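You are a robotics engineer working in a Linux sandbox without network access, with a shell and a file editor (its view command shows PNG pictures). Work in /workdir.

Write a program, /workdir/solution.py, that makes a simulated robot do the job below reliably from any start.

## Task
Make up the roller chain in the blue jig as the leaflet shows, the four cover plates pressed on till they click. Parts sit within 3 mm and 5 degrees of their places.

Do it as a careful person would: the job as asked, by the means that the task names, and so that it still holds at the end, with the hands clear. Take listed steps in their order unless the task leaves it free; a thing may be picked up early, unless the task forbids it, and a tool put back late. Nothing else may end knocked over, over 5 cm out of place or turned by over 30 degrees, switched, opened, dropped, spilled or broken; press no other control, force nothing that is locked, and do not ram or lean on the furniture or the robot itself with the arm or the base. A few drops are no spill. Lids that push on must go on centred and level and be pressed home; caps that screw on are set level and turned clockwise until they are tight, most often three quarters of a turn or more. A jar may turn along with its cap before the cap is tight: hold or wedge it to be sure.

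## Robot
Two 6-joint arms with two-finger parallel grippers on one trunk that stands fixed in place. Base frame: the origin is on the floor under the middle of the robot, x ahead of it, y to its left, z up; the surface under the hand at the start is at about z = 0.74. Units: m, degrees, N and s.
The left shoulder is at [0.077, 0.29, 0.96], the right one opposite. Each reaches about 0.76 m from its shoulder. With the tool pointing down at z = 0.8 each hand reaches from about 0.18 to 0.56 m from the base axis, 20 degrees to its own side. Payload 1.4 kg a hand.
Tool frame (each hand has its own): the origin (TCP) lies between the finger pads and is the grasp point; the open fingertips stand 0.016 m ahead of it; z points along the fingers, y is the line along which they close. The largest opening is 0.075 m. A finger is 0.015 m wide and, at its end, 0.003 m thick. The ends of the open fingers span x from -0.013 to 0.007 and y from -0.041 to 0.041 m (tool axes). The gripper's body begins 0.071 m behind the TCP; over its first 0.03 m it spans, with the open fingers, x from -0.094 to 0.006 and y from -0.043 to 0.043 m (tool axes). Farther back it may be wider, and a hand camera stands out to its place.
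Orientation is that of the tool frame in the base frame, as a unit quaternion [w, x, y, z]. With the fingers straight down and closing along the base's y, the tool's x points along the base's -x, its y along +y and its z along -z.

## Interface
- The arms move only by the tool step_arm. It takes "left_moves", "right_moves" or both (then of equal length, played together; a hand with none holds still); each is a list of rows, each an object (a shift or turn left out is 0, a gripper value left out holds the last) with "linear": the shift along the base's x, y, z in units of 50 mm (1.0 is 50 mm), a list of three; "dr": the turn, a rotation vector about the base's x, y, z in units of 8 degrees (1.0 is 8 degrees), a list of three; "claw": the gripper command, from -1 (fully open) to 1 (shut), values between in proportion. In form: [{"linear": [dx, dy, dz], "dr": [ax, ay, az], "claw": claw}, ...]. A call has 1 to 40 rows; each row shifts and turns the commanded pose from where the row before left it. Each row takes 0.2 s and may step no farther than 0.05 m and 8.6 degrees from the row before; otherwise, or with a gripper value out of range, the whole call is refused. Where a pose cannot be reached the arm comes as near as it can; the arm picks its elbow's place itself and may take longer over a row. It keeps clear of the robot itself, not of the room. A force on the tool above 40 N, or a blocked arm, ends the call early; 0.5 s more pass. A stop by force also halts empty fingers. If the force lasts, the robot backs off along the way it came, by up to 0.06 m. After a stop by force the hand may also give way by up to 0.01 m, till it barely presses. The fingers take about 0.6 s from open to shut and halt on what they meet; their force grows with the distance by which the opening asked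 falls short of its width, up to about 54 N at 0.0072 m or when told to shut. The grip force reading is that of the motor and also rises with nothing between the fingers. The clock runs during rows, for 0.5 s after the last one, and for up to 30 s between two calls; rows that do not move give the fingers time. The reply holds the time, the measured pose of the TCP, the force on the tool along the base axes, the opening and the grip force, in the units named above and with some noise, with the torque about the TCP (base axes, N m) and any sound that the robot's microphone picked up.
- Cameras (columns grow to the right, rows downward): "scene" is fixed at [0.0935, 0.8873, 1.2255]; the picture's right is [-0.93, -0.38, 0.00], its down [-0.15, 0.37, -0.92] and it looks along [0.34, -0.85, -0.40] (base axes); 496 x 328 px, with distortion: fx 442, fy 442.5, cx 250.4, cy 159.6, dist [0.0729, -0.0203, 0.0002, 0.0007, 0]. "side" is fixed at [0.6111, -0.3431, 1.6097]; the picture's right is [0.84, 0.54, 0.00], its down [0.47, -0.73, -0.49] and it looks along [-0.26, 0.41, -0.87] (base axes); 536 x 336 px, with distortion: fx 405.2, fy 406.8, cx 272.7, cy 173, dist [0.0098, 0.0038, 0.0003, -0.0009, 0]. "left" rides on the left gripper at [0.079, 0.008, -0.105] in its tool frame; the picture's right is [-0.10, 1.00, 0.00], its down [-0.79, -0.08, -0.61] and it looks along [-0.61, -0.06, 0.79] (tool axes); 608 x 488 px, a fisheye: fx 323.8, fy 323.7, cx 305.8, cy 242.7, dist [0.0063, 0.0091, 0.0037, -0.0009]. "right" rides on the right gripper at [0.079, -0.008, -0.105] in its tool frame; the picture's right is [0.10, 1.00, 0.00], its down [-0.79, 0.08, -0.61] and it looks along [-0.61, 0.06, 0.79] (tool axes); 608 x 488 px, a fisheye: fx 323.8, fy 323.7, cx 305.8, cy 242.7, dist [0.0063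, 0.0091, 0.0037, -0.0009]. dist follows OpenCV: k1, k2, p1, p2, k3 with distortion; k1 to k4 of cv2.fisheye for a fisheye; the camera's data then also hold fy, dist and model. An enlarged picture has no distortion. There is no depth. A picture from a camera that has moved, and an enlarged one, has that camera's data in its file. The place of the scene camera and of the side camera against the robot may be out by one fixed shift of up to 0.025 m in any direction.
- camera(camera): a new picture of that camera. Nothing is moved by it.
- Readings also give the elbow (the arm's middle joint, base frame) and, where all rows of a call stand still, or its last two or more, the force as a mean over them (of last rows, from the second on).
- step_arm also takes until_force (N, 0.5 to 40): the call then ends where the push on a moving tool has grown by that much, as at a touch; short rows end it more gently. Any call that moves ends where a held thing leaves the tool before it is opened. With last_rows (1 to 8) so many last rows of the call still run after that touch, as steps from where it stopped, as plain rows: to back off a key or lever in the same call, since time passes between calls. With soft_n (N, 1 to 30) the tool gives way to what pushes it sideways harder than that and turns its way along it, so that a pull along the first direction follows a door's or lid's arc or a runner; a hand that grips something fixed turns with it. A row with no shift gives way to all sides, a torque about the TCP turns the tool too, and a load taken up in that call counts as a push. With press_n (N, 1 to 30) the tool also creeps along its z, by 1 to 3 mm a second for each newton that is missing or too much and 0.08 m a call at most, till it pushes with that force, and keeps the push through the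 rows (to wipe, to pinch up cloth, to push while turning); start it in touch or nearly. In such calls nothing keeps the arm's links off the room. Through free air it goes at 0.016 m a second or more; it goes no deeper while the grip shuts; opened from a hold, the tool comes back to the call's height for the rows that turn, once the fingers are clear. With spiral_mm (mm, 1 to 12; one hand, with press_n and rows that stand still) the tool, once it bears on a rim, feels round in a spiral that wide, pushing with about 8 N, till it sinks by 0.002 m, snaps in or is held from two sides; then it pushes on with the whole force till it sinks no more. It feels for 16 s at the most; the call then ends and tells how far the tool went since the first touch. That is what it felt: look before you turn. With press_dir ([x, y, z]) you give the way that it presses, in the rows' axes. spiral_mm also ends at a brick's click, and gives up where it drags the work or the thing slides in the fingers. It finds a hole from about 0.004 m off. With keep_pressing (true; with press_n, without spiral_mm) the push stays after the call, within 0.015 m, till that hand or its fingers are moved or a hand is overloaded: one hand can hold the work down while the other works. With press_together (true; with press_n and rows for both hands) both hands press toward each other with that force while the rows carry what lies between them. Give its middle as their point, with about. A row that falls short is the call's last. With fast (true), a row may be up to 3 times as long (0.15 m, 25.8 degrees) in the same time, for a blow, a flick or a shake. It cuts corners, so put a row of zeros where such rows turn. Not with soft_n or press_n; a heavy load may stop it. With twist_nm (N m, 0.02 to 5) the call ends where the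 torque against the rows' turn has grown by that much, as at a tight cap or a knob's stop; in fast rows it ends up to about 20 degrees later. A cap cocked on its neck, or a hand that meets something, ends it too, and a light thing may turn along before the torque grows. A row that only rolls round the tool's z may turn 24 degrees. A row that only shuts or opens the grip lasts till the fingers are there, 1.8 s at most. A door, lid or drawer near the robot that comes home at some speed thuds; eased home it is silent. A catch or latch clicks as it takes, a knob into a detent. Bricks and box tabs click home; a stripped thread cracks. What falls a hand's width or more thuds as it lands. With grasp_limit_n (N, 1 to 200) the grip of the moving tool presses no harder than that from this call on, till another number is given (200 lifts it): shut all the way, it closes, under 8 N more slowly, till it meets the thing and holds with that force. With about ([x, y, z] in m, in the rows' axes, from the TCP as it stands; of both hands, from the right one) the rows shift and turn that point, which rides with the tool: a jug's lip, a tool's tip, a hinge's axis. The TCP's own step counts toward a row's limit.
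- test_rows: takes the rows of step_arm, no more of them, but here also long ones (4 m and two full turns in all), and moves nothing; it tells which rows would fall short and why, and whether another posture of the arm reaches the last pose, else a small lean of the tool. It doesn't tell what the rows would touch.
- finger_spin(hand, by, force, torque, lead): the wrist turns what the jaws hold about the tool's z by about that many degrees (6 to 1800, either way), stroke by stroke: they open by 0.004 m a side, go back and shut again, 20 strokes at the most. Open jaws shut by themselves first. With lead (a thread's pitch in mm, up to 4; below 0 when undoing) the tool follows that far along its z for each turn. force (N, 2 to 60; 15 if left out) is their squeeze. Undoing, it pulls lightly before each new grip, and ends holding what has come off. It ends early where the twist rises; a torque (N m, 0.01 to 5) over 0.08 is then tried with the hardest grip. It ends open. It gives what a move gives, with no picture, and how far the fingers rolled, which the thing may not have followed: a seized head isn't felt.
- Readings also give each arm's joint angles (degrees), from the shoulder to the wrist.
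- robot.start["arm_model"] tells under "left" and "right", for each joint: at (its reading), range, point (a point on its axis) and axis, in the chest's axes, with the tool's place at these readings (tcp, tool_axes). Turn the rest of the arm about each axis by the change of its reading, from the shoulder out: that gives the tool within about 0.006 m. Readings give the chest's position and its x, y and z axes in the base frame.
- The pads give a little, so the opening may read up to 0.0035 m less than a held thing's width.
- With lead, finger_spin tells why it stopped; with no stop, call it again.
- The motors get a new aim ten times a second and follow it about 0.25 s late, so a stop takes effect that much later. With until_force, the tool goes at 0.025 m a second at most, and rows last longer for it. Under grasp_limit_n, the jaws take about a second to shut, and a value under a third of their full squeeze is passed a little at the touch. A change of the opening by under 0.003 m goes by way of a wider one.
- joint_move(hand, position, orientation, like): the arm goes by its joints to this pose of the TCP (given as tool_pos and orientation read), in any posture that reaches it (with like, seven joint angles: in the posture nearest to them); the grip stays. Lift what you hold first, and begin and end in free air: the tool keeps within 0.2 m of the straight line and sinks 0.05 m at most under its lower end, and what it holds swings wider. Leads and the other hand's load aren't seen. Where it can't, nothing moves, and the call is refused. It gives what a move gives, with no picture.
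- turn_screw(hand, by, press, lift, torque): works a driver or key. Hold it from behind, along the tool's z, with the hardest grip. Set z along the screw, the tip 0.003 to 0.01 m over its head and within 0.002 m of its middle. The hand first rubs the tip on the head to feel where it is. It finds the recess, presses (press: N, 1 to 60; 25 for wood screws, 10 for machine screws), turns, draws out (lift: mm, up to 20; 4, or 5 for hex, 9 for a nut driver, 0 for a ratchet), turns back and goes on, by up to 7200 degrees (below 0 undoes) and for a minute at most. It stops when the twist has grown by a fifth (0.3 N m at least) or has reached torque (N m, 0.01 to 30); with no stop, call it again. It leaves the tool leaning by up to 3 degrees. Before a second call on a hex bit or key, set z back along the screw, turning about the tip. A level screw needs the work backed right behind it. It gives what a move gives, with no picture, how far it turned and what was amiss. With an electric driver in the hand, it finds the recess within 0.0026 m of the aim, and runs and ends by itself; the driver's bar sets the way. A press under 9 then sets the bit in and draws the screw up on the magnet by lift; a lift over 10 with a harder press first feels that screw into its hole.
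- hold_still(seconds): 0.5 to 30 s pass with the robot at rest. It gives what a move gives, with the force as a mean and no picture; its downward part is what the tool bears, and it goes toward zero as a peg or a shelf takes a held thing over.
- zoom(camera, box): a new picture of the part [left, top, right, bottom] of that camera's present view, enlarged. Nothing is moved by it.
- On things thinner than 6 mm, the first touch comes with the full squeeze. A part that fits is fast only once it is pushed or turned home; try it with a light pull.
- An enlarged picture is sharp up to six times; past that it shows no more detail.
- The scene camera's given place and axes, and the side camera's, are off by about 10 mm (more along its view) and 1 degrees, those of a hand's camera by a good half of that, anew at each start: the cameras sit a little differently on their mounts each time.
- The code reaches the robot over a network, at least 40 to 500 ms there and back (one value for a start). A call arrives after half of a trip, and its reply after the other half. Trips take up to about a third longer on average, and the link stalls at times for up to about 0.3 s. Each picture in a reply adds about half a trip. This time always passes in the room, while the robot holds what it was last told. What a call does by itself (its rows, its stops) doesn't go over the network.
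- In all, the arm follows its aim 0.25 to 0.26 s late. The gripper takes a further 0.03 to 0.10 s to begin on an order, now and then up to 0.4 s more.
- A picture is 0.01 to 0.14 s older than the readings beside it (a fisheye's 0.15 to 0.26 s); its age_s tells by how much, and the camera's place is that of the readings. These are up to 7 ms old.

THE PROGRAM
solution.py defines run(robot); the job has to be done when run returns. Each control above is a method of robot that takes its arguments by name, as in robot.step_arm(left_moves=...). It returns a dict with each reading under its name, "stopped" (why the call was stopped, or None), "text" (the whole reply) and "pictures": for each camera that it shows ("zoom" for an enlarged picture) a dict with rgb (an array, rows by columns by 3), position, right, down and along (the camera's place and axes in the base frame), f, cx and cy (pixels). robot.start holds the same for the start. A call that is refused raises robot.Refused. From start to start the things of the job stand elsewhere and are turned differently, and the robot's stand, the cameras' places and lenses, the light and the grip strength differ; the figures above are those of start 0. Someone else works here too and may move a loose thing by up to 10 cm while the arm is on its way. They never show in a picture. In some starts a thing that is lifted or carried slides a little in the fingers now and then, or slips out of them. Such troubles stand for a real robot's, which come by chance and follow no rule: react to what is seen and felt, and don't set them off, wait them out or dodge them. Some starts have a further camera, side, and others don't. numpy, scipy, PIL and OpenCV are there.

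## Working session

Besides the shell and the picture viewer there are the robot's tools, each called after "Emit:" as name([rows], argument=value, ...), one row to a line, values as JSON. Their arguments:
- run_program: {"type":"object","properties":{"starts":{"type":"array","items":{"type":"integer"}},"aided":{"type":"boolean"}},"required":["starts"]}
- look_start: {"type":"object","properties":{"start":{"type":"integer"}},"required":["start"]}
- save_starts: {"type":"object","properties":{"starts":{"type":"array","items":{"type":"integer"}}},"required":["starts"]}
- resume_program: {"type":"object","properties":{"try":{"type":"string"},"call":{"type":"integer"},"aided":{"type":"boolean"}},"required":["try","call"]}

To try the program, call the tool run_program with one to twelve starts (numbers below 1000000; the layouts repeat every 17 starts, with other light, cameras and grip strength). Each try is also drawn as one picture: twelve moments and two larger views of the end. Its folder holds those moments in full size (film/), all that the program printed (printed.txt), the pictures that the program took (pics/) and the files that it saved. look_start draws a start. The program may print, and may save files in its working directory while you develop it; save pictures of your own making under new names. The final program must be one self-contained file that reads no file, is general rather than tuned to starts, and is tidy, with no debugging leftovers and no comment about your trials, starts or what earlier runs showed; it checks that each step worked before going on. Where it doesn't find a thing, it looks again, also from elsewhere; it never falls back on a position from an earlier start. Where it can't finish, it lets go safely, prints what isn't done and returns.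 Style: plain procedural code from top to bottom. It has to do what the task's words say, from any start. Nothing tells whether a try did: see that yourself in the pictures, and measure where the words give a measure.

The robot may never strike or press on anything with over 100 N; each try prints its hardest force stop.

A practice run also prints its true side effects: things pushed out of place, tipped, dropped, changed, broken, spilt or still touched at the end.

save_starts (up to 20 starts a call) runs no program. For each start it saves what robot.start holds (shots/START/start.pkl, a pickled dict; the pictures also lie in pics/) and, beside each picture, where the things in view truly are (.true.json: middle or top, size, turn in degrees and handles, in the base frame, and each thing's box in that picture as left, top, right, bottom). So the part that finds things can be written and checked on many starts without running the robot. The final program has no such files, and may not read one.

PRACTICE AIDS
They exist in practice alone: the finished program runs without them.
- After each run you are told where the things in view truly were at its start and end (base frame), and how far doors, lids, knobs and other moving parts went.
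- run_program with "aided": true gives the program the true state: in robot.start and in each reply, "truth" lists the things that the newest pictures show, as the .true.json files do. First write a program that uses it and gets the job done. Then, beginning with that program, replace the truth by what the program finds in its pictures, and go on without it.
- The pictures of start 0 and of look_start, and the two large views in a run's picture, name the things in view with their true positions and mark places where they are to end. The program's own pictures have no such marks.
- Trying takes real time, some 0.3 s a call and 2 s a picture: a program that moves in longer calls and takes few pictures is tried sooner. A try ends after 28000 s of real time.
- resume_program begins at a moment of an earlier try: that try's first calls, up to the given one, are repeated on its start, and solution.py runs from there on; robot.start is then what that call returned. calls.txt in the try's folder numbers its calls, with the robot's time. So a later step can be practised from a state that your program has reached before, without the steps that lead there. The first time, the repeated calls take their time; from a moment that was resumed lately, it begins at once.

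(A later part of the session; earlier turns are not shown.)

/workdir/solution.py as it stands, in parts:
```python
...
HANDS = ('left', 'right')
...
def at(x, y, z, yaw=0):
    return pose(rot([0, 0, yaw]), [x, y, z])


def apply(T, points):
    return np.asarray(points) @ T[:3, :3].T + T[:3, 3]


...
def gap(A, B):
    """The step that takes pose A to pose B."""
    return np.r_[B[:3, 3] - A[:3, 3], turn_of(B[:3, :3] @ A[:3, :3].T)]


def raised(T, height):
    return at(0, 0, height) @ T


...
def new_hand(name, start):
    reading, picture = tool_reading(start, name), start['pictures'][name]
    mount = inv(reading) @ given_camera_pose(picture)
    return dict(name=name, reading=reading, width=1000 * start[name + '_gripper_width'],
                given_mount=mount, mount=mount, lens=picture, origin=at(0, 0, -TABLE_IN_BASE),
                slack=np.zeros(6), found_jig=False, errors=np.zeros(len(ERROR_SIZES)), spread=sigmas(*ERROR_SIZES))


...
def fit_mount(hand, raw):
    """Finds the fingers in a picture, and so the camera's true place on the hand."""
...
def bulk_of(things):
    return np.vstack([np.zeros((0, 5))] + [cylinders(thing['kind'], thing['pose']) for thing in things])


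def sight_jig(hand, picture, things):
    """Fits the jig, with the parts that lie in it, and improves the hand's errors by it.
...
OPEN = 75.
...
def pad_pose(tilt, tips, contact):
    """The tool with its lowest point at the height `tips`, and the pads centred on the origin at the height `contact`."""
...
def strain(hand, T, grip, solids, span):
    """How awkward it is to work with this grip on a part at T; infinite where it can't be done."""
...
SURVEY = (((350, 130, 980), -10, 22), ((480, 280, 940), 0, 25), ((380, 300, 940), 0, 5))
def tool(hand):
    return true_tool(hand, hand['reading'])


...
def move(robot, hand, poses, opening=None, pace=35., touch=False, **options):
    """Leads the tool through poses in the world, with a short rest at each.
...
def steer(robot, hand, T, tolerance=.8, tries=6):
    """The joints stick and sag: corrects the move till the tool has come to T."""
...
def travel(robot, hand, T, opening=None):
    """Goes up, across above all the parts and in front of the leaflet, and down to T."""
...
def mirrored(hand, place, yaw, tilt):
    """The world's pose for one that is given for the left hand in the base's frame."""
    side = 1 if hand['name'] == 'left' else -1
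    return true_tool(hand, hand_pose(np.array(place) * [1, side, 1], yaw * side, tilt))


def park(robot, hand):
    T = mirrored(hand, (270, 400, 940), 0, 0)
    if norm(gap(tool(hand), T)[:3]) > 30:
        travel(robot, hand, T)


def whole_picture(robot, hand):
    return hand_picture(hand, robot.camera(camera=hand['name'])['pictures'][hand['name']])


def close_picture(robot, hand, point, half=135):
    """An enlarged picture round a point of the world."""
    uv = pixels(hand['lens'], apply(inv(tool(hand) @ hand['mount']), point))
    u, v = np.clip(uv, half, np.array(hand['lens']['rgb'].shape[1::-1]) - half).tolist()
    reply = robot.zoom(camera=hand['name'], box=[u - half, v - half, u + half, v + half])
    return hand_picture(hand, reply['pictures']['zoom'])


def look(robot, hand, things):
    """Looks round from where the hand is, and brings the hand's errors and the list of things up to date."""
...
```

Emit:
run_program(starts=[14,16])

```text
start 14: the program ran to its end; ended at 489 s after 391 calls; force stops 0; side effects: chain cover1 is still touched; picture: runs/016_start14/film.png
truly, at the start (base frame, m): pin link middle [0.41, 0.256, 0.76], turned -104.0 degrees; pin link middle [0.326, 0.192, 0.76], turned -160.0 degrees; pin link middle [0.339, -0.153, 0.76], turned 171.0 degrees; pin link middle [0.542, 0.122, 0.76], turned -85.0 degrees; roller link middle [0.396, -0.06, 0.754], turned -89.0 degrees; roller link middle [0.563, -0.191, 0.754], turned 98.0 degrees; roller link middle [0.559, -0.002, 0.754], turned 175.0 degrees; roller link middle [0.549, -0.087, 0.754], turned -44.0 degrees; roller link middle [0.423, -0.214, 0.754], turned -105.0 degrees; cover plate middle [0.38, -0.316, 0.757], turned -91.0 degrees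; cover plate middle [0.438, -0.319, 0.757], turned -96.0 degrees; cover plate middle [0.495, -0.322, 0.757], turned -92.0 degrees; cover plate middle [0.553, -0.325, 0.757], turned -90.0 degrees; small thread die middle [0.39, 0.36, 0.745], turned -102.0 degrees; largest thread die middle [0.485, 0.355, 0.749], turned -80.0 degrees; cover plate rest middle [0.467, -0.321, 0.747], turned -3.0 degrees
truly, at the end (base frame, m): pin link middle [0.484, 0.055, 0.767], turned -90.0 degrees; pin link middle [0.485, -0.072, 0.767], turned 90.0 degrees; pin link middle [0.485, -0.136, 0.767], turned 90.0 degrees; pin link middle [0.485, -0.008, 0.767], turned -90.0 degrees; roller link middle [0.484, 0.087, 0.765], turned -90.0 degrees; roller link middle [0.485, -0.167, 0.765], turned 90.0 degrees; roller link middle [0.484, 0.023, 0.765], turned 90.0 degrees; roller link middle [0.485, -0.04, 0.765], turned -91.0 degrees; roller link middle [0.485, -0.104, 0.765], turned -90.0 degrees; cover plate middle [0.485, -0.136, 0.781], turned -90.0 degrees; cover plate middle [0.266, -0.396, 0.927], turned -90.0 degrees; cover plate middle [0.495, -0.322, 0.757], turned -92.0 degrees; cover plate middle [0.553, -0.325, 0.757], turned -90.0 degrees; small thread die middle [0.39, 0.36, 0.745], turned -102.0 degrees; large thread die middle [0.415, 0.435, 0.747], turned -91.0 degrees; cover plate rest middle [0.467, -0.321, 0.747], turned -3.0 degrees
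Not done: cover plate [-32.0, 32.0, 96.0]
calls 391 sim 488.7 real 1089 cpu 46

start 16: the program ran to its end; ended at 197 s after 136 calls; force stops 0; side effects: none; picture: runs/016_start16/film.png
truly, at the start (base frame, m): pin link middle [0.334, 0.211, 0.76], turned 110.0 degrees; pin link middle [0.55, 0.072, 0.76], turned -132.0 degrees; pin link middle [0.571, 0.355, 0.76], turned -131.0 degrees; pin link middle [0.56, -0.084, 0.76], turned -43.0 degrees; roller link middle [0.44, 0.091, 0.754], turned -94.0 degrees; roller link middle [0.548, 0.158, 0.754], turned 99.0 degrees; roller link middle [0.423, 0.198, 0.754], turned -52.0 degrees; roller link middle [0.384, 0.003, 0.754], turned 136.0 degrees; roller link middle [0.362, -0.146, 0.754], turned -81.0 degrees; cover plate middle [0.433, -0.234, 0.757], turned -78.0 degrees; cover plate middle [0.49, -0.224, 0.757], turned -83.0 degrees; cover plate middle [0.548, -0.214, 0.757], turned -79.0 degrees; cover plate middle [0.605, -0.204, 0.757], turned -77.0 degrees; cover plate rest middle [0.519, -0.219, 0.747], turned 10.0 degrees; small thread die middle [0.39, 0.41, 0.745], turned -102.0 degrees; leaflet middle [0.677, 0.055, 0.887], turned -89.0 degrees
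truly, at the end (base frame, m): pin link middle [0.485, 0.104, 0.767], turned 90.0 degrees; pin link middle [0.485, -0.022, 0.767], turned -90.0 degrees; pin link middle [0.484, 0.042, 0.767], turned -90.0 degrees; pin link middle [0.484, -0.085, 0.767], turned -90.0 degrees; roller link middle [0.44, 0.091, 0.754], turned -94.0 degrees; roller link middle [0.548, 0.158, 0.754], turned 99.0 degrees; roller link middle [0.404, 0.222, 0.754], turned -20.0 degrees; roller link middle [0.384, 0.003, 0.754], turned 136.0 degrees; roller link middle [0.362, -0.146, 0.754], turned -81.0 degrees; cover plate middle [0.433, -0.234, 0.757], turned -78.0 degrees; cover plate middle [0.49, -0.224, 0.757], turned -83.0 degrees; cover plate middle [0.548, -0.214, 0.757], turned -79.0 degrees; cover plate middle [0.605, -0.204, 0.757], turned -77.0 degrees; small thread die middle [0.39, 0.41, 0.745], turned -102.0 degrees; large thread die middle [0.415, 0.485, 0.747], turned -91.0 degrees; largest thread die middle [0.485, 0.405, 0.749], turned -80.0 degrees
Not done: roller link [-64.0, 0.0, 64.0]
calls 136 sim 196.5 real 304 cpu 22
```

```bash
cd /workdir; grep -v -e 'sight_jig' -e 'update_map' -e 'steer True' runs/016_start14/log.txt | cut -c1-210 | awk 'NR<40 || NR>128'
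```

```text
   0    0.0  survey 
  14   24.5  take right pin link (-148.2 -113.0 2.4|-0.2 0.0 79.9) tilt 10 width 42
  19   33.6    <refit True (-148.8 -114.3 3.7|-0.1 0.7 80.7) 0.76 0.76
  21   35.0    <refit True (-149.0 -114.7 3.5|-0.1 0.9 80.8) 0.75 0.75
  22   36.8  <take True width 40.7
  22   36.8  put_in pin link -96.0
  24   41.3    <sight_held in jig (-0.2 -93.7 27.7|0.5 0.1 0.8) hold [  2.4   0.4  36.0] 0.74 0.77
  26   42.8    <sight_held in jig (1.3 -95.7 13.1|0.1 -0.4 0.3) hold [  2.4   0.4  35.9] 0.80 0.80
  29   47.0    <move touch miss [ 0.7 -0.0 -2.3 -0.0  0.2 -0.0] F [-1.4, -0.4, 1.4]
  30   47.0    <sight_held in jig (-0.2 -96.2 6.6|0.1 -0.2 0.0) hold [  2.4   0.4  36.1] 0.68 0.80
  32   50.0    check_seated pin link (0.0 -96.0 6.1|0.0 0.0 -0.0)
  33   50.0    <check_seated True (-0.5 -96.1 6.3|-0.2 0.7 -0.1)  0.81 0.67
  33   50.0  <put_in True (-0.5 -96.1 6.3|-0.2 0.7 -0.1) 
  34   53.8  take left pin link (-77.3 299.0 1.8|0.2 0.0 -13.9) tilt 10 width 42
  39   60.1    <refit True (-76.8 299.6 2.3|0.0 1.0 -13.5) 0.79 0.79
  41   61.6    <refit True (-77.0 300.4 2.0|0.1 1.1 -13.5) 0.81 0.81
  42   63.4  <take True width 40.6
  42   63.4  put_in pin link 96.0
  44   66.6    <sight_held in jig (3.2 95.7 27.3|-0.4 0.0 -0.0) hold [  4.5   0.2  39.4] 0.81 0.51
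  47   69.2    <sight_held in jig (-0.2 95.4 14.6|0.1 -0.4 -0.1) hold [  4.6   0.1  39.2] 0.85 0.83
  51   74.7    <move touch miss [-1.1  1.0 -5.5  0.3  0.2 -0.0] F [4.4, -2.1, 3.4]
  55   79.8    <move touch miss [-1.5  0.4 -5.3  0.1  0.2  0.1] F [-0.2, -0.1, 2.3]
  57   81.0    <sight_held in jig (-0.8 96.3 14.2|0.1 0.2 -0.1) hold [  4.7   0.2  39.1] 0.85 0.83
  62   87.4    <move touch miss [-0.5  1.0 -4.9  0.1  0.3 -0.1] F [3.6, -1.6, 2.8]
  64   90.9    <move touch miss [ 0.9  0.1 -2.2  0.0  0.0  0.0] F [2.4, -1.7, 0.7]
  65   90.9    <sight_held in jig (-0.3 96.5 6.7|0.0 -0.1 0.1) hold [  4.6   0.1  39.3] 0.76 0.79
  67   94.0    check_seated pin link (0.0 96.0 6.1|0.0 0.0 -0.0)
  68   94.0    <check_seated True (0.2 96.2 6.2|0.0 0.4 0.1)  0.82 0.82
  68   94.0  <put_in True (0.2 96.2 6.2|0.0 0.4 0.1) 
  68   94.0  take left pin link (56.5 164.9 0.7|0.1 0.1 5.0) tilt 20 width 42
  72   99.2    <refit True (57.5 163.8 -1.1|0.1 0.3 4.7) 0.74 0.74
  78  104.8    <refit True (57.3 162.4 -1.0|-0.0 0.7 4.8) 0.78 0.78
  79  106.6  <take True width 40.8
  79  106.6  put_in pin link 32.0
  81  109.6    <sight_held in jig (-2.0 35.5 22.1|0.3 0.5 -0.0) hold [11.1 -0.0 37.6] 0.88 0.80
  84  112.0    <sight_held in jig (-0.5 32.1 10.8|-0.0 -0.1 0.2) hold [ 11.1   0.0  37.6] 0.82 0.80
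  90  118.5    <steer False miss [-0.8 -0.2 -2.5 -0.1 -0.1 -0.1]
  91  120.9    <move touch miss [ 0.4 -0.7 -1.5  0.0  0.1 -0.1] F [3.1, -2.2, 1.3]
  92  120.9    <sight_held in jig (-0.5 32.5 5.8|0.1 -0.1 0.3) hold [ 11.1   0.0  37.6] 0.76 0.80
 267  341.2    <sight_held in jig (2.2 -96.5 58.6|-0.2 0.3 0.7) hold [  0.1   0.2  13.7] 0.82 0.66
 271  344.8    <sight_held in jig (-1.5 -97.0 46.9|-0.2 0.2 -0.3) hold [  0.4   0.2  13.3] 0.83 0.63
 278  353.6    <move touch miss [ 0.2  0.2 -3.3 -0.1  0.3  0.1] F [-0.9, 0.1, 1.8]
 279  353.6    <sight_held in jig (0.4 -96.3 43.7|0.1 -0.4 -0.3) hold [  0.4   0.2  13.4] 0.83 0.64
 281  356.9    check_seated cover plate (0.0 -96.0 43.9|0.0 0.0 -0.1)
 282  356.9    <check_seated True (0.1 -96.1 40.3|-0.5 0.9 1.1)  0.65 0.81
 282  356.9  <put_in True (0.1 -96.1 40.3|-0.5 0.9 1.1) 
 282  356.9  press cover plate 
 288  365.6    !! {'press_n': 8, 'press_dir': [0, 0, -1]} None ["right joints allow a turn about the tool's z of: [100.0, -140.0]", 'heard: snap'] F [0.0, -0.3, 7.6] w 0.0
 290  368.4    !! {'press_n': 15, 'press_dir': [0, 0, -1]} None ["right joints allow a turn about the tool's z of: [100.0, -140.0]"] F [0.6, -0.2, 14.1] w 0.0
 292  371.1    !! {'press_n': 22, 'press_dir': [0, 0, -1]} None ["right joints allow a turn about the tool's z of: [100.0, -140.0]"] F [-4.5, -1.9, 21.6] w 0.0
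 294  373.9    !! {'press_n': 30, 'press_dir': [0, 0, -1]} None ["right joints allow a turn about the tool's z of: [100.0, -140.0]"] F [-7.9, -3.8, 28.6] w 0.0
 297  377.5    check_seated cover plate (0.1 -96.1 38.9|0.0 0.0 1.1)
 298  377.5    <check_seated True (0.5 -96.1 38.6|-0.2 0.6 0.6)  0.60 0.89
 298  377.5  <press True (0.5 -96.1 38.6|-0.2 0.6 0.6) 
 298  377.5  take right cover plate (-46.3 -281.5 13.9|-0.0 0.0 -5.5) tilt 10 width 58
 305  386.9    <refit True (-47.0 -279.7 15.1|-0.2 -0.1 -6.1) 0.78 0.78
 309  390.6    <refit True (-47.3 -280.0 15.5|-0.4 0.3 -6.3) 0.84 0.84
 310  392.4  <take True width 56.2
 310  392.4  put_in cover plate -32.0
 312  396.0    <sight_held in jig (-0.8 -30.2 63.4|0.8 0.6 0.6) hold [-1.4  0.2 12.7] 0.82 0.61
 314  397.7    <sight_held in jig (-0.8 -33.7 49.0|-0.0 -0.1 0.4) hold [-0.9  0.3 12.1] 0.83 0.62
 316  401.1    <move touch miss [-0.9  0.7 -5.6 -0.1  0.2  0.4] F [-1.2, -0.4, 3.1]
 317  401.1    <sight_held in jig (-0.4 -31.7 46.0|0.2 -0.1 0.2) hold [-0.6  0.3 11.8] 0.83 0.60
 322  407.7    <move touch miss [ 0.5 -0.4 -6.7  0.1 -0.1 -0.0] F [-1.3, -1.6, 2.3]
 324  408.9    <sight_held in jig (-0.7 -33.2 48.5|-0.3 0.4 0.2) hold [-0.8  0.3 12.0] 0.85 0.61
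 328  414.7    <move touch miss [-0.2 -0.0 -5.3 -0.2 -0.1  0.1] F [-1.3, -1.4, 1.8]
 329  414.7    <sight_held in jig (-0.1 -32.2 46.0|0.3 -0.0 0.4) hold [-0.7  0.3 11.8] 0.83 0.61
 335  422.3    <move touch miss [-0.4 -1.3 -6.3 -0.3  0.2 -0.1] F [1.9, -0.8, 3.4]
 338  424.6    <sight_held in jig (-0.1 -32.4 48.3|0.2 0.2 0.0) hold [-0.7  0.2 11.9] 0.82 0.61
 339  427.1    <move touch miss [-2.1 -0.3 -5.6 -0.1  0.5  0.0] F [0.1, 0.6, 3.1]
 340  427.1    <sight_held in jig (2.2 -32.0 46.1|0.1 -0.5 0.3) hold [-0.6  0.2 11.8] 0.82 0.60
 343  431.8    <move touch miss [ 0.1  0.1 -6.6 -0.0  0.0  0.1] F [2.6, 1.2, 3.0]
 344  431.8    <sight_held in jig (-0.3 -33.3 46.4|-0.0 -0.1 0.3) hold [-0.6  0.3 11.7] 0.84 0.61
 347  435.9    <move touch miss [ 0.1 -0.1 -6.7 -0.1  0.3 -0.1] F [-2.3, -0.5, 2.8]
 350  439.8    <move touch miss [-0.4 -0.6 -6.7 -0.1  0.2 -0.1] F [1.7, 0.2, 3.6]
 352  441.0    <sight_held in jig (-0.7 -31.6 48.1|0.2 0.2 0.4) hold [-0.5  0.2 11.7] 0.85 0.61
 354  444.5    <move touch miss [-0.2 -1.0 -5.7 -0.5  0.1 -0.1] F [1.3, 0.0, 1.8]
 355  444.5    <sight_held in jig (-0.3 -31.3 46.4|0.4 -0.1 0.4) hold [-0.5  0.2 11.6] 0.83 0.60
 359  449.8    <move touch miss [-1.3 -1.6 -7.0 -0.4  0.4 -0.1] F [4.5, 2.9, 2.2]
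 361  451.0    <sight_held in jig (-0.0 -33.1 47.5|0.1 0.1 0.4) hold [-0.5  0.3 11.7] 0.85 0.61
 362  453.7    <move touch miss [ 0.1 -0.4 -6.0 -0.3  0.2 -0.2] F [2.2, 0.7, 3.8]
 363  453.7    <sight_held in jig (0.1 -33.0 46.5|0.2 -0.3 0.3) hold [-0.5  0.3 11.6] 0.84 0.61
 366  457.9    <move touch miss [-1.5  0.3 -6.9 -0.2  0.2  0.0] F [-1.4, -0.4, 0.9]
 368  459.2    <sight_held in jig (1.0 -31.6 48.3|0.1 -0.2 0.4) hold [-0.7  0.2 11.9] 0.84 0.60
 374  465.8    <steer False miss [-1.7 -1.2 -2.7 -0.1  0.2 -0.1]
 375  468.1    <move touch miss [-1.5  0.1 -5.5 -0.4  0.4  0.2] F [1.7, 1.1, 2.6]
 376  468.1    <sight_held in jig (0.3 -31.3 46.5|0.4 -0.4 0.3) hold [-0.5  0.2 11.7] 0.83 0.60
 382  474.8    <steer False miss [ 0.8  0.3 -0.5  0.1 -0.2 -0.1]
 383  476.8    <move touch miss [-1.2 -0.9 -6.6 -0.2  0.2 -0.1] F [0.0, -0.1, 3.0]
 385  478.0    <sight_held in jig (-0.5 -32.3 46.7|-0.1 0.1 0.4) hold [-0.5  0.3 11.7] 0.84 0.60
 386  480.6    <move touch miss [ 0.1  0.2 -5.5 -0.4  0.3 -0.1] F [-1.3, -0.2, 3.5]
 387  480.6    <sight_held in jig (-0.6 -32.4 46.4|0.4 -0.2 0.5) hold [-0.4  0.3 11.5] 0.84 0.61
 390  484.9    <move touch miss [-1.7 -0.3 -6.8 -0.4  0.3 -0.0] F [3.3, 2.5, 6.5]
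 390  484.9  <put_in False (-0.4 -33.1 45.5|0.3 -0.1 0.2)  0.84 0.61
```

```bash
cd /workdir; tail -n 12 runs/016_start16/log.txt | cut -c1-250; cat > dev/e10.py <<'E'
import pickle
def run(robot):
    hands, things = [new_hand(name, robot.start) for name in HANDS], []
    for hand in hands: fit_mount(hand, hand['lens'])
    out=[]
    for hand,other,s in ((hands[0],hands[1],1),(hands[1],hands[0],-1)):
        park(robot,other)
        for view in SURVEY[:2]:
            travel(robot, hand, mirrored(hand, *view), OPEN); look(robot, hand, things)
        solids=bulk_of(things)
        y=max((96*s,64*s,112*s,80*s),key=lambda y:strain(hand,at(-22,y,10),dict(tool=pad_pose(30,0,.3),width=0),solids,(-300,300))<5)
        for tilt in (30,):
            T=at(-22,y,10)@pad_pose(tilt,0,.3)
            travel(robot,hand,raised(T,45),0.); sight_jig(hand,whole_picture(robot,hand),things)
            steer(robot,hand,raised(T,7))
            for k in range(2):
                r=move(robot,hand,[raised(T,-8-5*k)],pace=2.5,touch=True)
                p=close_picture(robot,hand,T[:3,3]); J=sight_jig(hand,p,things)
                P=inv(J)@tool(hand); out.append('%s tip %s F %s'%(hand['name'],apply(P,[5,0,16]).round(2),r[hand['name']+'_contact_force']))
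        out.append('mount %s'%(gap(hand['given_mount'],hand['mount']).round(1)))
        move(robot,hand,[raised(T,50)])
    open('out.txt','w').write('\n'.join(out)+'\n')
E
cat src/[a-h]_*.py dev/e10.py > solution.py
```

```text
 124  175.2  <put_in True (-0.1 -95.7 6.1|-0.2 0.5 -179.8) 
 125  179.7  take left roller link (-63.1 189.4 -0.1|0.2 -0.1 -142.4) tilt 10 width 58
 127  182.6    <sight_jig (0.2 -1.0 -1.0|0.1 0.0 -0.1) 0.87 0.83 0.83
 127  182.6    <update_map c(-52,-245,14) c(6,-235,13) c(62,-225,14) c(120,-213,12) r(-124,-156,1) r(-101,-6,0) r(-61,189,-1) r(63,148,0) r(-45,81,0)
 129  186.6    <steer True miss [-1.1  0.6 -0.2  0.1  0.1  0.2]
 130  186.6    <refit True (-60.7 191.0 -1.0|-0.3 0.5 -142.4) 0.82 0.82
 131  188.3    <steer True miss [-0.2  0.5  0.6  0.0  0.2  0.2]
 132  188.3    <refit True (-60.7 191.0 -1.0|-0.3 0.7 -142.3) 0.83 0.83
 133  190.5  <take True width 56.4
 133  190.5  put_in roller link 64.0
 134  192.8    !! {} stopped in row 8 (left hand): the held thing left the tool; the commanded pose is now the measured one ["left joints allow a turn about the tool's z of: [160.0, -80.0]", 'stopped in row 8 (left hand): the held thing left the tool
 135  192.8  <put_in False (-26.8 119.1 62.6|0.2 0.0 -163.7)  0.18
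```

Emit:
run_program(starts=[14,0,4,9,15])

```text
start 14: the program ran to its end; ended at 44 s after 29 calls; force stops 0; side effects: none; picture: runs/017_start14/film.png
truly, at the start (base frame, m): pin link middle [0.41, 0.256, 0.76], turned -104.0 degrees; pin link middle [0.326, 0.192, 0.76], turned -160.0 degrees; pin link middle [0.339, -0.153, 0.76], turned 171.0 degrees; pin link middle [0.542, 0.122, 0.76], turned -85.0 degrees; roller link middle [0.396, -0.06, 0.754], turned -89.0 degrees; roller link middle [0.563, -0.191, 0.754], turned 98.0 degrees; roller link middle [0.559, -0.002, 0.754], turned 175.0 degrees; roller link middle [0.549, -0.087, 0.754], turned -44.0 degrees; roller link middle [0.423, -0.214, 0.754], turned -105.0 degrees; cover plate middle [0.38, -0.316, 0.757], turned -91.0 degrees; cover plate middle [0.438, -0.319, 0.757], turned -96.0 degrees; cover plate middle [0.495, -0.322, 0.757], turned -92.0 degrees; cover plate middle [0.553, -0.325, 0.757], turned -90.0 degrees; small thread die middle [0.39, 0.36, 0.745], turned -102.0 degrees; largest thread die middle [0.485, 0.355, 0.749], turned -80.0 degrees; cover plate rest middle [0.467, -0.321, 0.747], turned -3.0 degrees
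truly, at the end (base frame, m): pin link middle [0.41, 0.256, 0.76], turned -104.0 degrees; pin link middle [0.326, 0.192, 0.76], turned -160.0 degrees; pin link middle [0.339, -0.153, 0.76], turned 171.0 degrees; pin link middle [0.542, 0.122, 0.76], turned -85.0 degrees; roller link middle [0.396, -0.06, 0.754], turned -89.0 degrees; roller link middle [0.563, -0.191, 0.754], turned 98.0 degrees; roller link middle [0.559, -0.002, 0.754], turned 175.0 degrees; roller link middle [0.549, -0.087, 0.754], turned -44.0 degrees; roller link middle [0.423, -0.214, 0.754], turned -105.0 degrees; cover plate middle [0.38, -0.316, 0.757], turned -91.0 degrees; cover plate middle [0.438, -0.319, 0.757], turned -96.0 degrees; cover plate middle [0.495, -0.322, 0.757], turned -92.0 degrees; cover plate middle [0.553, -0.325, 0.757], turned -90.0 degrees; cover plate rest middle [0.467, -0.321, 0.747], turned -3.0 degrees; leaflet middle [0.674, -0.04, 0.887], turned -90.0 degrees; small thread die middle [0.39, 0.36, 0.745], turned -102.0 degrees

start 0: the program ran to its end; ended at 45 s after 29 calls; force stops 0; side effects: none; picture: runs/017_start0/film.png
truly, at the start (base frame, m): pin link middle [0.571, 0.271, 0.76], turned -156.0 degrees; pin link middle [0.356, 0.375, 0.76], turned -24.0 degrees; pin link middle [0.605, 0.411, 0.76], turned -31.0 degrees; pin link middle [0.354, 0.152, 0.76], turned 24.0 degrees; roller link middle [0.37, 0.26, 0.754], turned 175.0 degrees; roller link middle [0.537, 0.171, 0.754], turned 125.0 degrees; roller link middle [0.306, -0.047, 0.754], turned 116.0 degrees; roller link middle [0.363, 0.049, 0.754], turned -6.0 degrees; roller link middle [0.558, 0.083, 0.754], turned -116.0 degrees; cover plate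 middle [0.373, -0.175, 0.757], turned -77.0 degrees; cover plate middle [0.43, -0.163, 0.757], turned -82.0 degrees; cover plate middle [0.487, -0.152, 0.757], turned -78.0 degrees; cover plate middle [0.544, -0.14, 0.757], turned -76.0 degrees; cover plate rest middle [0.459, -0.157, 0.747], turned 11.0 degrees; small thread die middle [0.39, 0.46, 0.745], turned -102.0 degrees; leaflet middle [0.679, -0.019, 0.887], turned -91.0 degrees
truly, at the end (base frame, m): pin link middle [0.571, 0.271, 0.76], turned -156.0 degrees; pin link middle [0.356, 0.375, 0.76], turned -24.0 degrees; pin link middle [0.605, 0.411, 0.76], turned -31.0 degrees; pin link middle [0.354, 0.152, 0.76], turned 24.0 degrees; roller link middle [0.37, 0.26, 0.754], turned 175.0 degrees; roller link middle [0.537, 0.171, 0.754], turned 125.0 degrees; roller link middle [0.306, -0.047, 0.754], turned 116.0 degrees; roller link middle [0.363, 0.049, 0.754], turned -6.0 degrees; roller link middle [0.558, 0.083, 0.754], turned -116.0 degrees; cover plate middle [0.373, -0.175, 0.757], turned -77.0 degrees; cover plate middle [0.43, -0.163, 0.757], turned -82.0 degrees; cover plate middle [0.487, -0.152, 0.757], turned -78.0 degrees; cover plate middle [0.544, -0.14, 0.757], turned -76.0 degrees; cover plate rest middle [0.459, -0.157, 0.747], turned 11.0 degrees; leaflet middle [0.679, -0.019, 0.887], turned -91.0 degrees; small thread die middle [0.39, 0.46, 0.745], turned -102.0 degrees

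start 4: the program ran to its end; ended at 62 s after 32 calls; force stops 0; side effects: none; picture: runs/017_start4/film.png
truly, at the start (base frame, m): pin link middle [0.461, 0.328, 0.76], turned 92.0 degrees; pin link middle [0.556, 0.207, 0.76], turned 112.0 degrees; pin link middle [0.558, 0.029, 0.76], turned -149.0 degrees; pin link middle [0.66, 0.254, 0.76], turned 0.0 degrees; roller link middle [0.602, 0.325, 0.754], turned -60.0 degrees; roller link middle [0.415, 0.203, 0.754], turned -28.0 degrees; roller link middle [0.343, 0.019, 0.754], turned 25.0 degrees; roller link middle [0.391, 0.089, 0.754], turned -85.0 degrees; roller link middle [0.423, -0.108, 0.754], turned -158.0 degrees; cover plate middle [0.417, -0.258, 0.757], turned -91.0 degrees; cover plate middle [0.475, -0.262, 0.757], turned -96.0 degrees; cover plate middle [0.533, -0.265, 0.757], turned -92.0 degrees; cover plate middle [0.591, -0.268, 0.757], turned -90.0 degrees; large thread die middle [0.415, 0.485, 0.747], turned -91.0 degrees; small thread die middle [0.39, 0.41, 0.745], turned -102.0 degrees; largest thread die middle [0.485, 0.405, 0.749], turned -80.0 degrees
truly, at the end (base frame, m): pin link middle [0.461, 0.328, 0.76], turned 92.0 degrees; pin link middle [0.556, 0.207, 0.76], turned 112.0 degrees; pin link middle [0.558, 0.029, 0.76], turned -149.0 degrees; pin link middle [0.66, 0.254, 0.76], turned 0.0 degrees; roller link middle [0.602, 0.325, 0.754], turned -60.0 degrees; roller link middle [0.415, 0.203, 0.754], turned -28.0 degrees; roller link middle [0.343, 0.019, 0.754], turned 25.0 degrees; roller link middle [0.391, 0.089, 0.754], turned -85.0 degrees; roller link middle [0.423, -0.108, 0.754], turned -158.0 degrees; cover plate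 middle [0.417, -0.258, 0.757], turned -91.0 degrees; cover plate middle [0.475, -0.262, 0.757], turned -96.0 degrees; cover plate middle [0.533, -0.265, 0.757], turned -92.0 degrees; cover plate middle [0.591, -0.268, 0.757], turned -90.0 degrees; leaflet middle [0.677, -0.002, 0.887], turned -89.0 degrees; cover plate rest middle [0.504, -0.263, 0.747], turned -3.0 degrees; small thread die middle [0.39, 0.41, 0.745], turned -102.0 degrees

start 9: the program ran to its end; ended at 50 s after 30 calls; force stops 0; side effects: none; picture: runs/017_start9/film.png
truly, at the start (base frame, m): pin link middle [0.359, 0.265, 0.76], turned 3.0 degrees; pin link middle [0.571, 0.236, 0.76], turned -170.0 degrees; pin link middle [0.331, 0.362, 0.76], turned 99.0 degrees; pin link middle [0.537, 0.064, 0.76], turned -110.0 degrees; roller link middle [0.608, 0.333, 0.754], turned -164.0 degrees; roller link middle [0.319, -0.017, 0.754], turned -104.0 degrees; roller link middle [0.405, 0.172, 0.754], turned 60.0 degrees; roller link middle [0.575, -0.087, 0.754], turned -101.0 degrees; roller link middle [0.656, -0.269, 0.754], turned -103.0 degrees; cover plate middle [0.357, -0.245, 0.757], turned -79.0 degrees; cover plate middle [0.414, -0.236, 0.757], turned -84.0 degrees; cover plate middle [0.471, -0.227, 0.757], turned -80.0 degrees; cover plate middle [0.528, -0.218, 0.757], turned -78.0 degrees; cover plate rest middle [0.443, -0.231, 0.747], turned 9.0 degrees; small thread die middle [0.39, 0.41, 0.745], turned -102.0 degrees; leaflet middle [0.679, 0.0, 0.887], turned -90.0 degrees
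truly, at the end (base frame, m): pin link middle [0.359, 0.265, 0.76], turned 3.0 degrees; pin link middle [0.571, 0.236, 0.76], turned -170.0 degrees; pin link middle [0.331, 0.362, 0.76], turned 99.0 degrees; pin link middle [0.537, 0.064, 0.76], turned -110.0 degrees; roller link middle [0.608, 0.333, 0.754], turned -164.0 degrees; roller link middle [0.319, -0.017, 0.754], turned -104.0 degrees; roller link middle [0.405, 0.172, 0.754], turned 60.0 degrees; roller link middle [0.575, -0.087, 0.754], turned -101.0 degrees; roller link middle [0.656, -0.269, 0.754], turned -103.0 degrees; cover plate middle [0.357, -0.245, 0.757], turned -79.0 degrees; cover plate middle [0.414, -0.236, 0.757], turned -84.0 degrees; cover plate middle [0.471, -0.227, 0.757], turned -80.0 degrees; cover plate middle [0.528, -0.218, 0.757], turned -78.0 degrees; cover plate rest middle [0.443, -0.231, 0.747], turned 9.0 degrees; leaflet middle [0.679, 0.0, 0.887], turned -90.0 degrees; small thread die middle [0.39, 0.41, 0.745], turned -102.0 degrees

start 15: the program ran to its end; ended at 51 s after 34 calls; force stops 0; side effects: none; picture: runs/017_start15/film.png
truly, at the start (base frame, m): pin link middle [0.547, 0.231, 0.76], turned 124.0 degrees; pin link middle [0.318, 0.336, 0.76], turned -171.0 degrees; pin link middle [0.421, 0.192, 0.76], turned -131.0 degrees; pin link middle [0.621, 0.231, 0.76], turned -21.0 degrees; roller link middle [0.309, -0.111, 0.754], turned 73.0 degrees; roller link middle [0.338, 0.053, 0.754], turned -71.0 degrees; roller link middle [0.546, 0.02, 0.754], turned -79.0 degrees; roller link middle [0.404, 0.024, 0.754], turned -128.0 degrees; roller link middle [0.548, -0.096, 0.754], turned -42.0 degrees; cover plate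 middle [0.375, -0.257, 0.757], turned -90.0 degrees; cover plate middle [0.433, -0.259, 0.757], turned -95.0 degrees; cover plate middle [0.491, -0.261, 0.757], turned -91.0 degrees; cover plate middle [0.549, -0.263, 0.757], turned -89.0 degrees; cover plate rest middle [0.462, -0.26, 0.747], turned -2.0 degrees; small thread die middle [0.39, 0.41, 0.745], turned -102.0 degrees; largest thread die middle [0.485, 0.405, 0.749], turned -80.0 degrees
truly, at the end (base frame, m): pin link middle [0.547, 0.231, 0.76], turned 124.0 degrees; pin link middle [0.318, 0.336, 0.76], turned -171.0 degrees; pin link middle [0.421, 0.192, 0.76], turned -131.0 degrees; pin link middle [0.621, 0.231, 0.76], turned -21.0 degrees; roller link middle [0.309, -0.111, 0.754], turned 73.0 degrees; roller link middle [0.338, 0.053, 0.754], turned -71.0 degrees; roller link middle [0.546, 0.02, 0.754], turned -79.0 degrees; roller link middle [0.404, 0.024, 0.754], turned -128.0 degrees; roller link middle [0.548, -0.096, 0.754], turned -42.0 degrees; cover plate middle [0.375, -0.257, 0.757], turned -90.0 degrees; cover plate middle [0.433, -0.259, 0.757], turned -95.0 degrees; cover plate middle [0.491, -0.261, 0.757], turned -91.0 degrees; cover plate middle [0.549, -0.263, 0.757], turned -89.0 degrees; cover plate rest middle [0.462, -0.26, 0.747], turned -2.0 degrees; leaflet middle [0.661, -0.033, 0.887], turned -89.0 degrees; small thread die middle [0.39, 0.41, 0.745], turned -102.0 degrees
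```

```bash
cd /workdir; cat runs/017_start*/out.txt
```

```text
left tip [-17.79  94.39  12.97] F [-3.0, 0.8, 8.1]
left tip [-17.67  94.25  12.71] F [-4.5, 2.4, 11.9]
mount [-5.7 -0.6  9.   0.4 -0.7 -0.3]
right tip [-20.14 -96.87  12.06] F [-1.3, -1.3, 5.8]
right tip [-20.5  -96.82  11.89] F [-2.8, -1.3, 7.6]
mount [-4.2  3.3  7.5 -0.  -0.5  0.3]
left tip [-20.31  93.98  11.23] F [-2.2, 1.8, 8.8]
left tip [-20.35  93.27  11.26] F [-4.5, 3.1, 9.3]
mount [-3.4  4.9  3.4 -0.1 -0.9 -0.1]
right tip [-21.23 -95.36  12.12] F [-3.7, -1.1, 8.1]
right tip [-20.93 -95.93  11.86] F [-9.5, -2.6, 13.0]
mount [12.6  4.7 -4.5 -0.2 -1.1  0.3]
left tip [-19.97  95.58  12.84] F [-2.5, 1.5, 9.0]
left tip [-20.08  95.45  13.01] F [-2.8, 1.0, 10.9]
mount [ 4.8 -1.9  2.5  0.3 -0.7 -0.2]
right tip [-20.5  -95.77  11.35] F [-2.2, -0.6, 6.7]
right tip [-20.37 -95.43  11.44] F [-4.8, -3.0, 7.7]
mount [-5.4 -6.3  2.8  0.1 -1.   0.1]
left tip [-19.72  94.17  12.91] F [-4.9, 2.6, 6.6]
left tip [-19.79  94.12  12.85] F [-4.2, 1.0, 9.4]
mount [ 2.9 -2.5  6.3 -0.5 -0.9  0.2]
right tip [-19.   -63.36  12.56] F [-1.9, -0.1, 7.2]
right tip [-19.2  -62.83  12.49] F [-4.5, -1.5, 8.6]
mount [-7.1  1.8  5.1 -0.3 -1.1  0.2]
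left tip [-19.83  95.44  11.64] F [-2.2, 0.7, 9.9]
left tip [-20.15  95.67  11.61] F [-5.8, 1.3, 14.2]
mount [-3.8 -2.  10.5  0.1 -0.9 -0.1]
right tip [-21.88 -94.04  12.97] F [-5.4, -2.9, 9.5]
right tip [-21.12 -94.87  13.04] F [-4.0, 0.3, 12.0]
mount [-2.9  1.1 -2.6 -0.  -0.7 -0. ]
```

```bash
cd /workdir; ls; ls src dev; cat build.sh; wc -l src/*; ls runs | tail -20
```

```text
build.sh
dev
pics
runs
shots
solution.py
src
start0
dev:
a.jpg
an1.py
an10.py
an2.py
an3.py
an4.py
an5.py
an6.py
an7.py
an8.py
an9.py
b.jpg
common.py
dbg.py
det.pkl
e1.py
e10.py
e2.py
e3.py
e4.py
e5.py
e6.py
e7.py
e8.py
e9.py
geo.py
j14.jpg
j17.jpg
j2.jpg
j6.jpg
jigpos.py
lib0.py
m_left.jpg
m_right.jpg
m_scene.jpg
m_side.jpg
mont.py
o1.txt
o2.txt
out.txt
partviews.pkl
plan1.py
show.py
sight.pkl
t.py
t2.py
t3.py
v.py
v0.py
z_jigend2.png
z_pin.png
z_plate.png
z_roller2.png

src:
a_geometry.py
b_shapes.py
c_camera.py
d_calibration.py
e_finding.py
f_planning.py
g_moving.py
h_handling.py
i_job.py
#!/bin/sh
cd /workdir; cat src/[a-z]_*.py $@ > solution.py; python3 -c "import ast;ast.parse(open('solution.py').read())"; python3 -m pyflakes solution.py 2>/dev/null | head
   99 src/a_geometry.py
  141 src/b_shapes.py
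  121 src/c_camera.py
  126 src/d_calibration.py
  125 src/e_finding.py
  161 src/f_planning.py
  123 src/g_moving.py
  152 src/h_handling.py
   37 src/i_job.py
 1085 total
009_start17
009_start2
009_start6
010_start14
010_start16
011_start14
011_start16
012_start16
013_start16
014_start16
014_start3
015_start16
015_start3
016_start14
016_start16
017_start0
017_start14
017_start15
017_start4
017_start9
```

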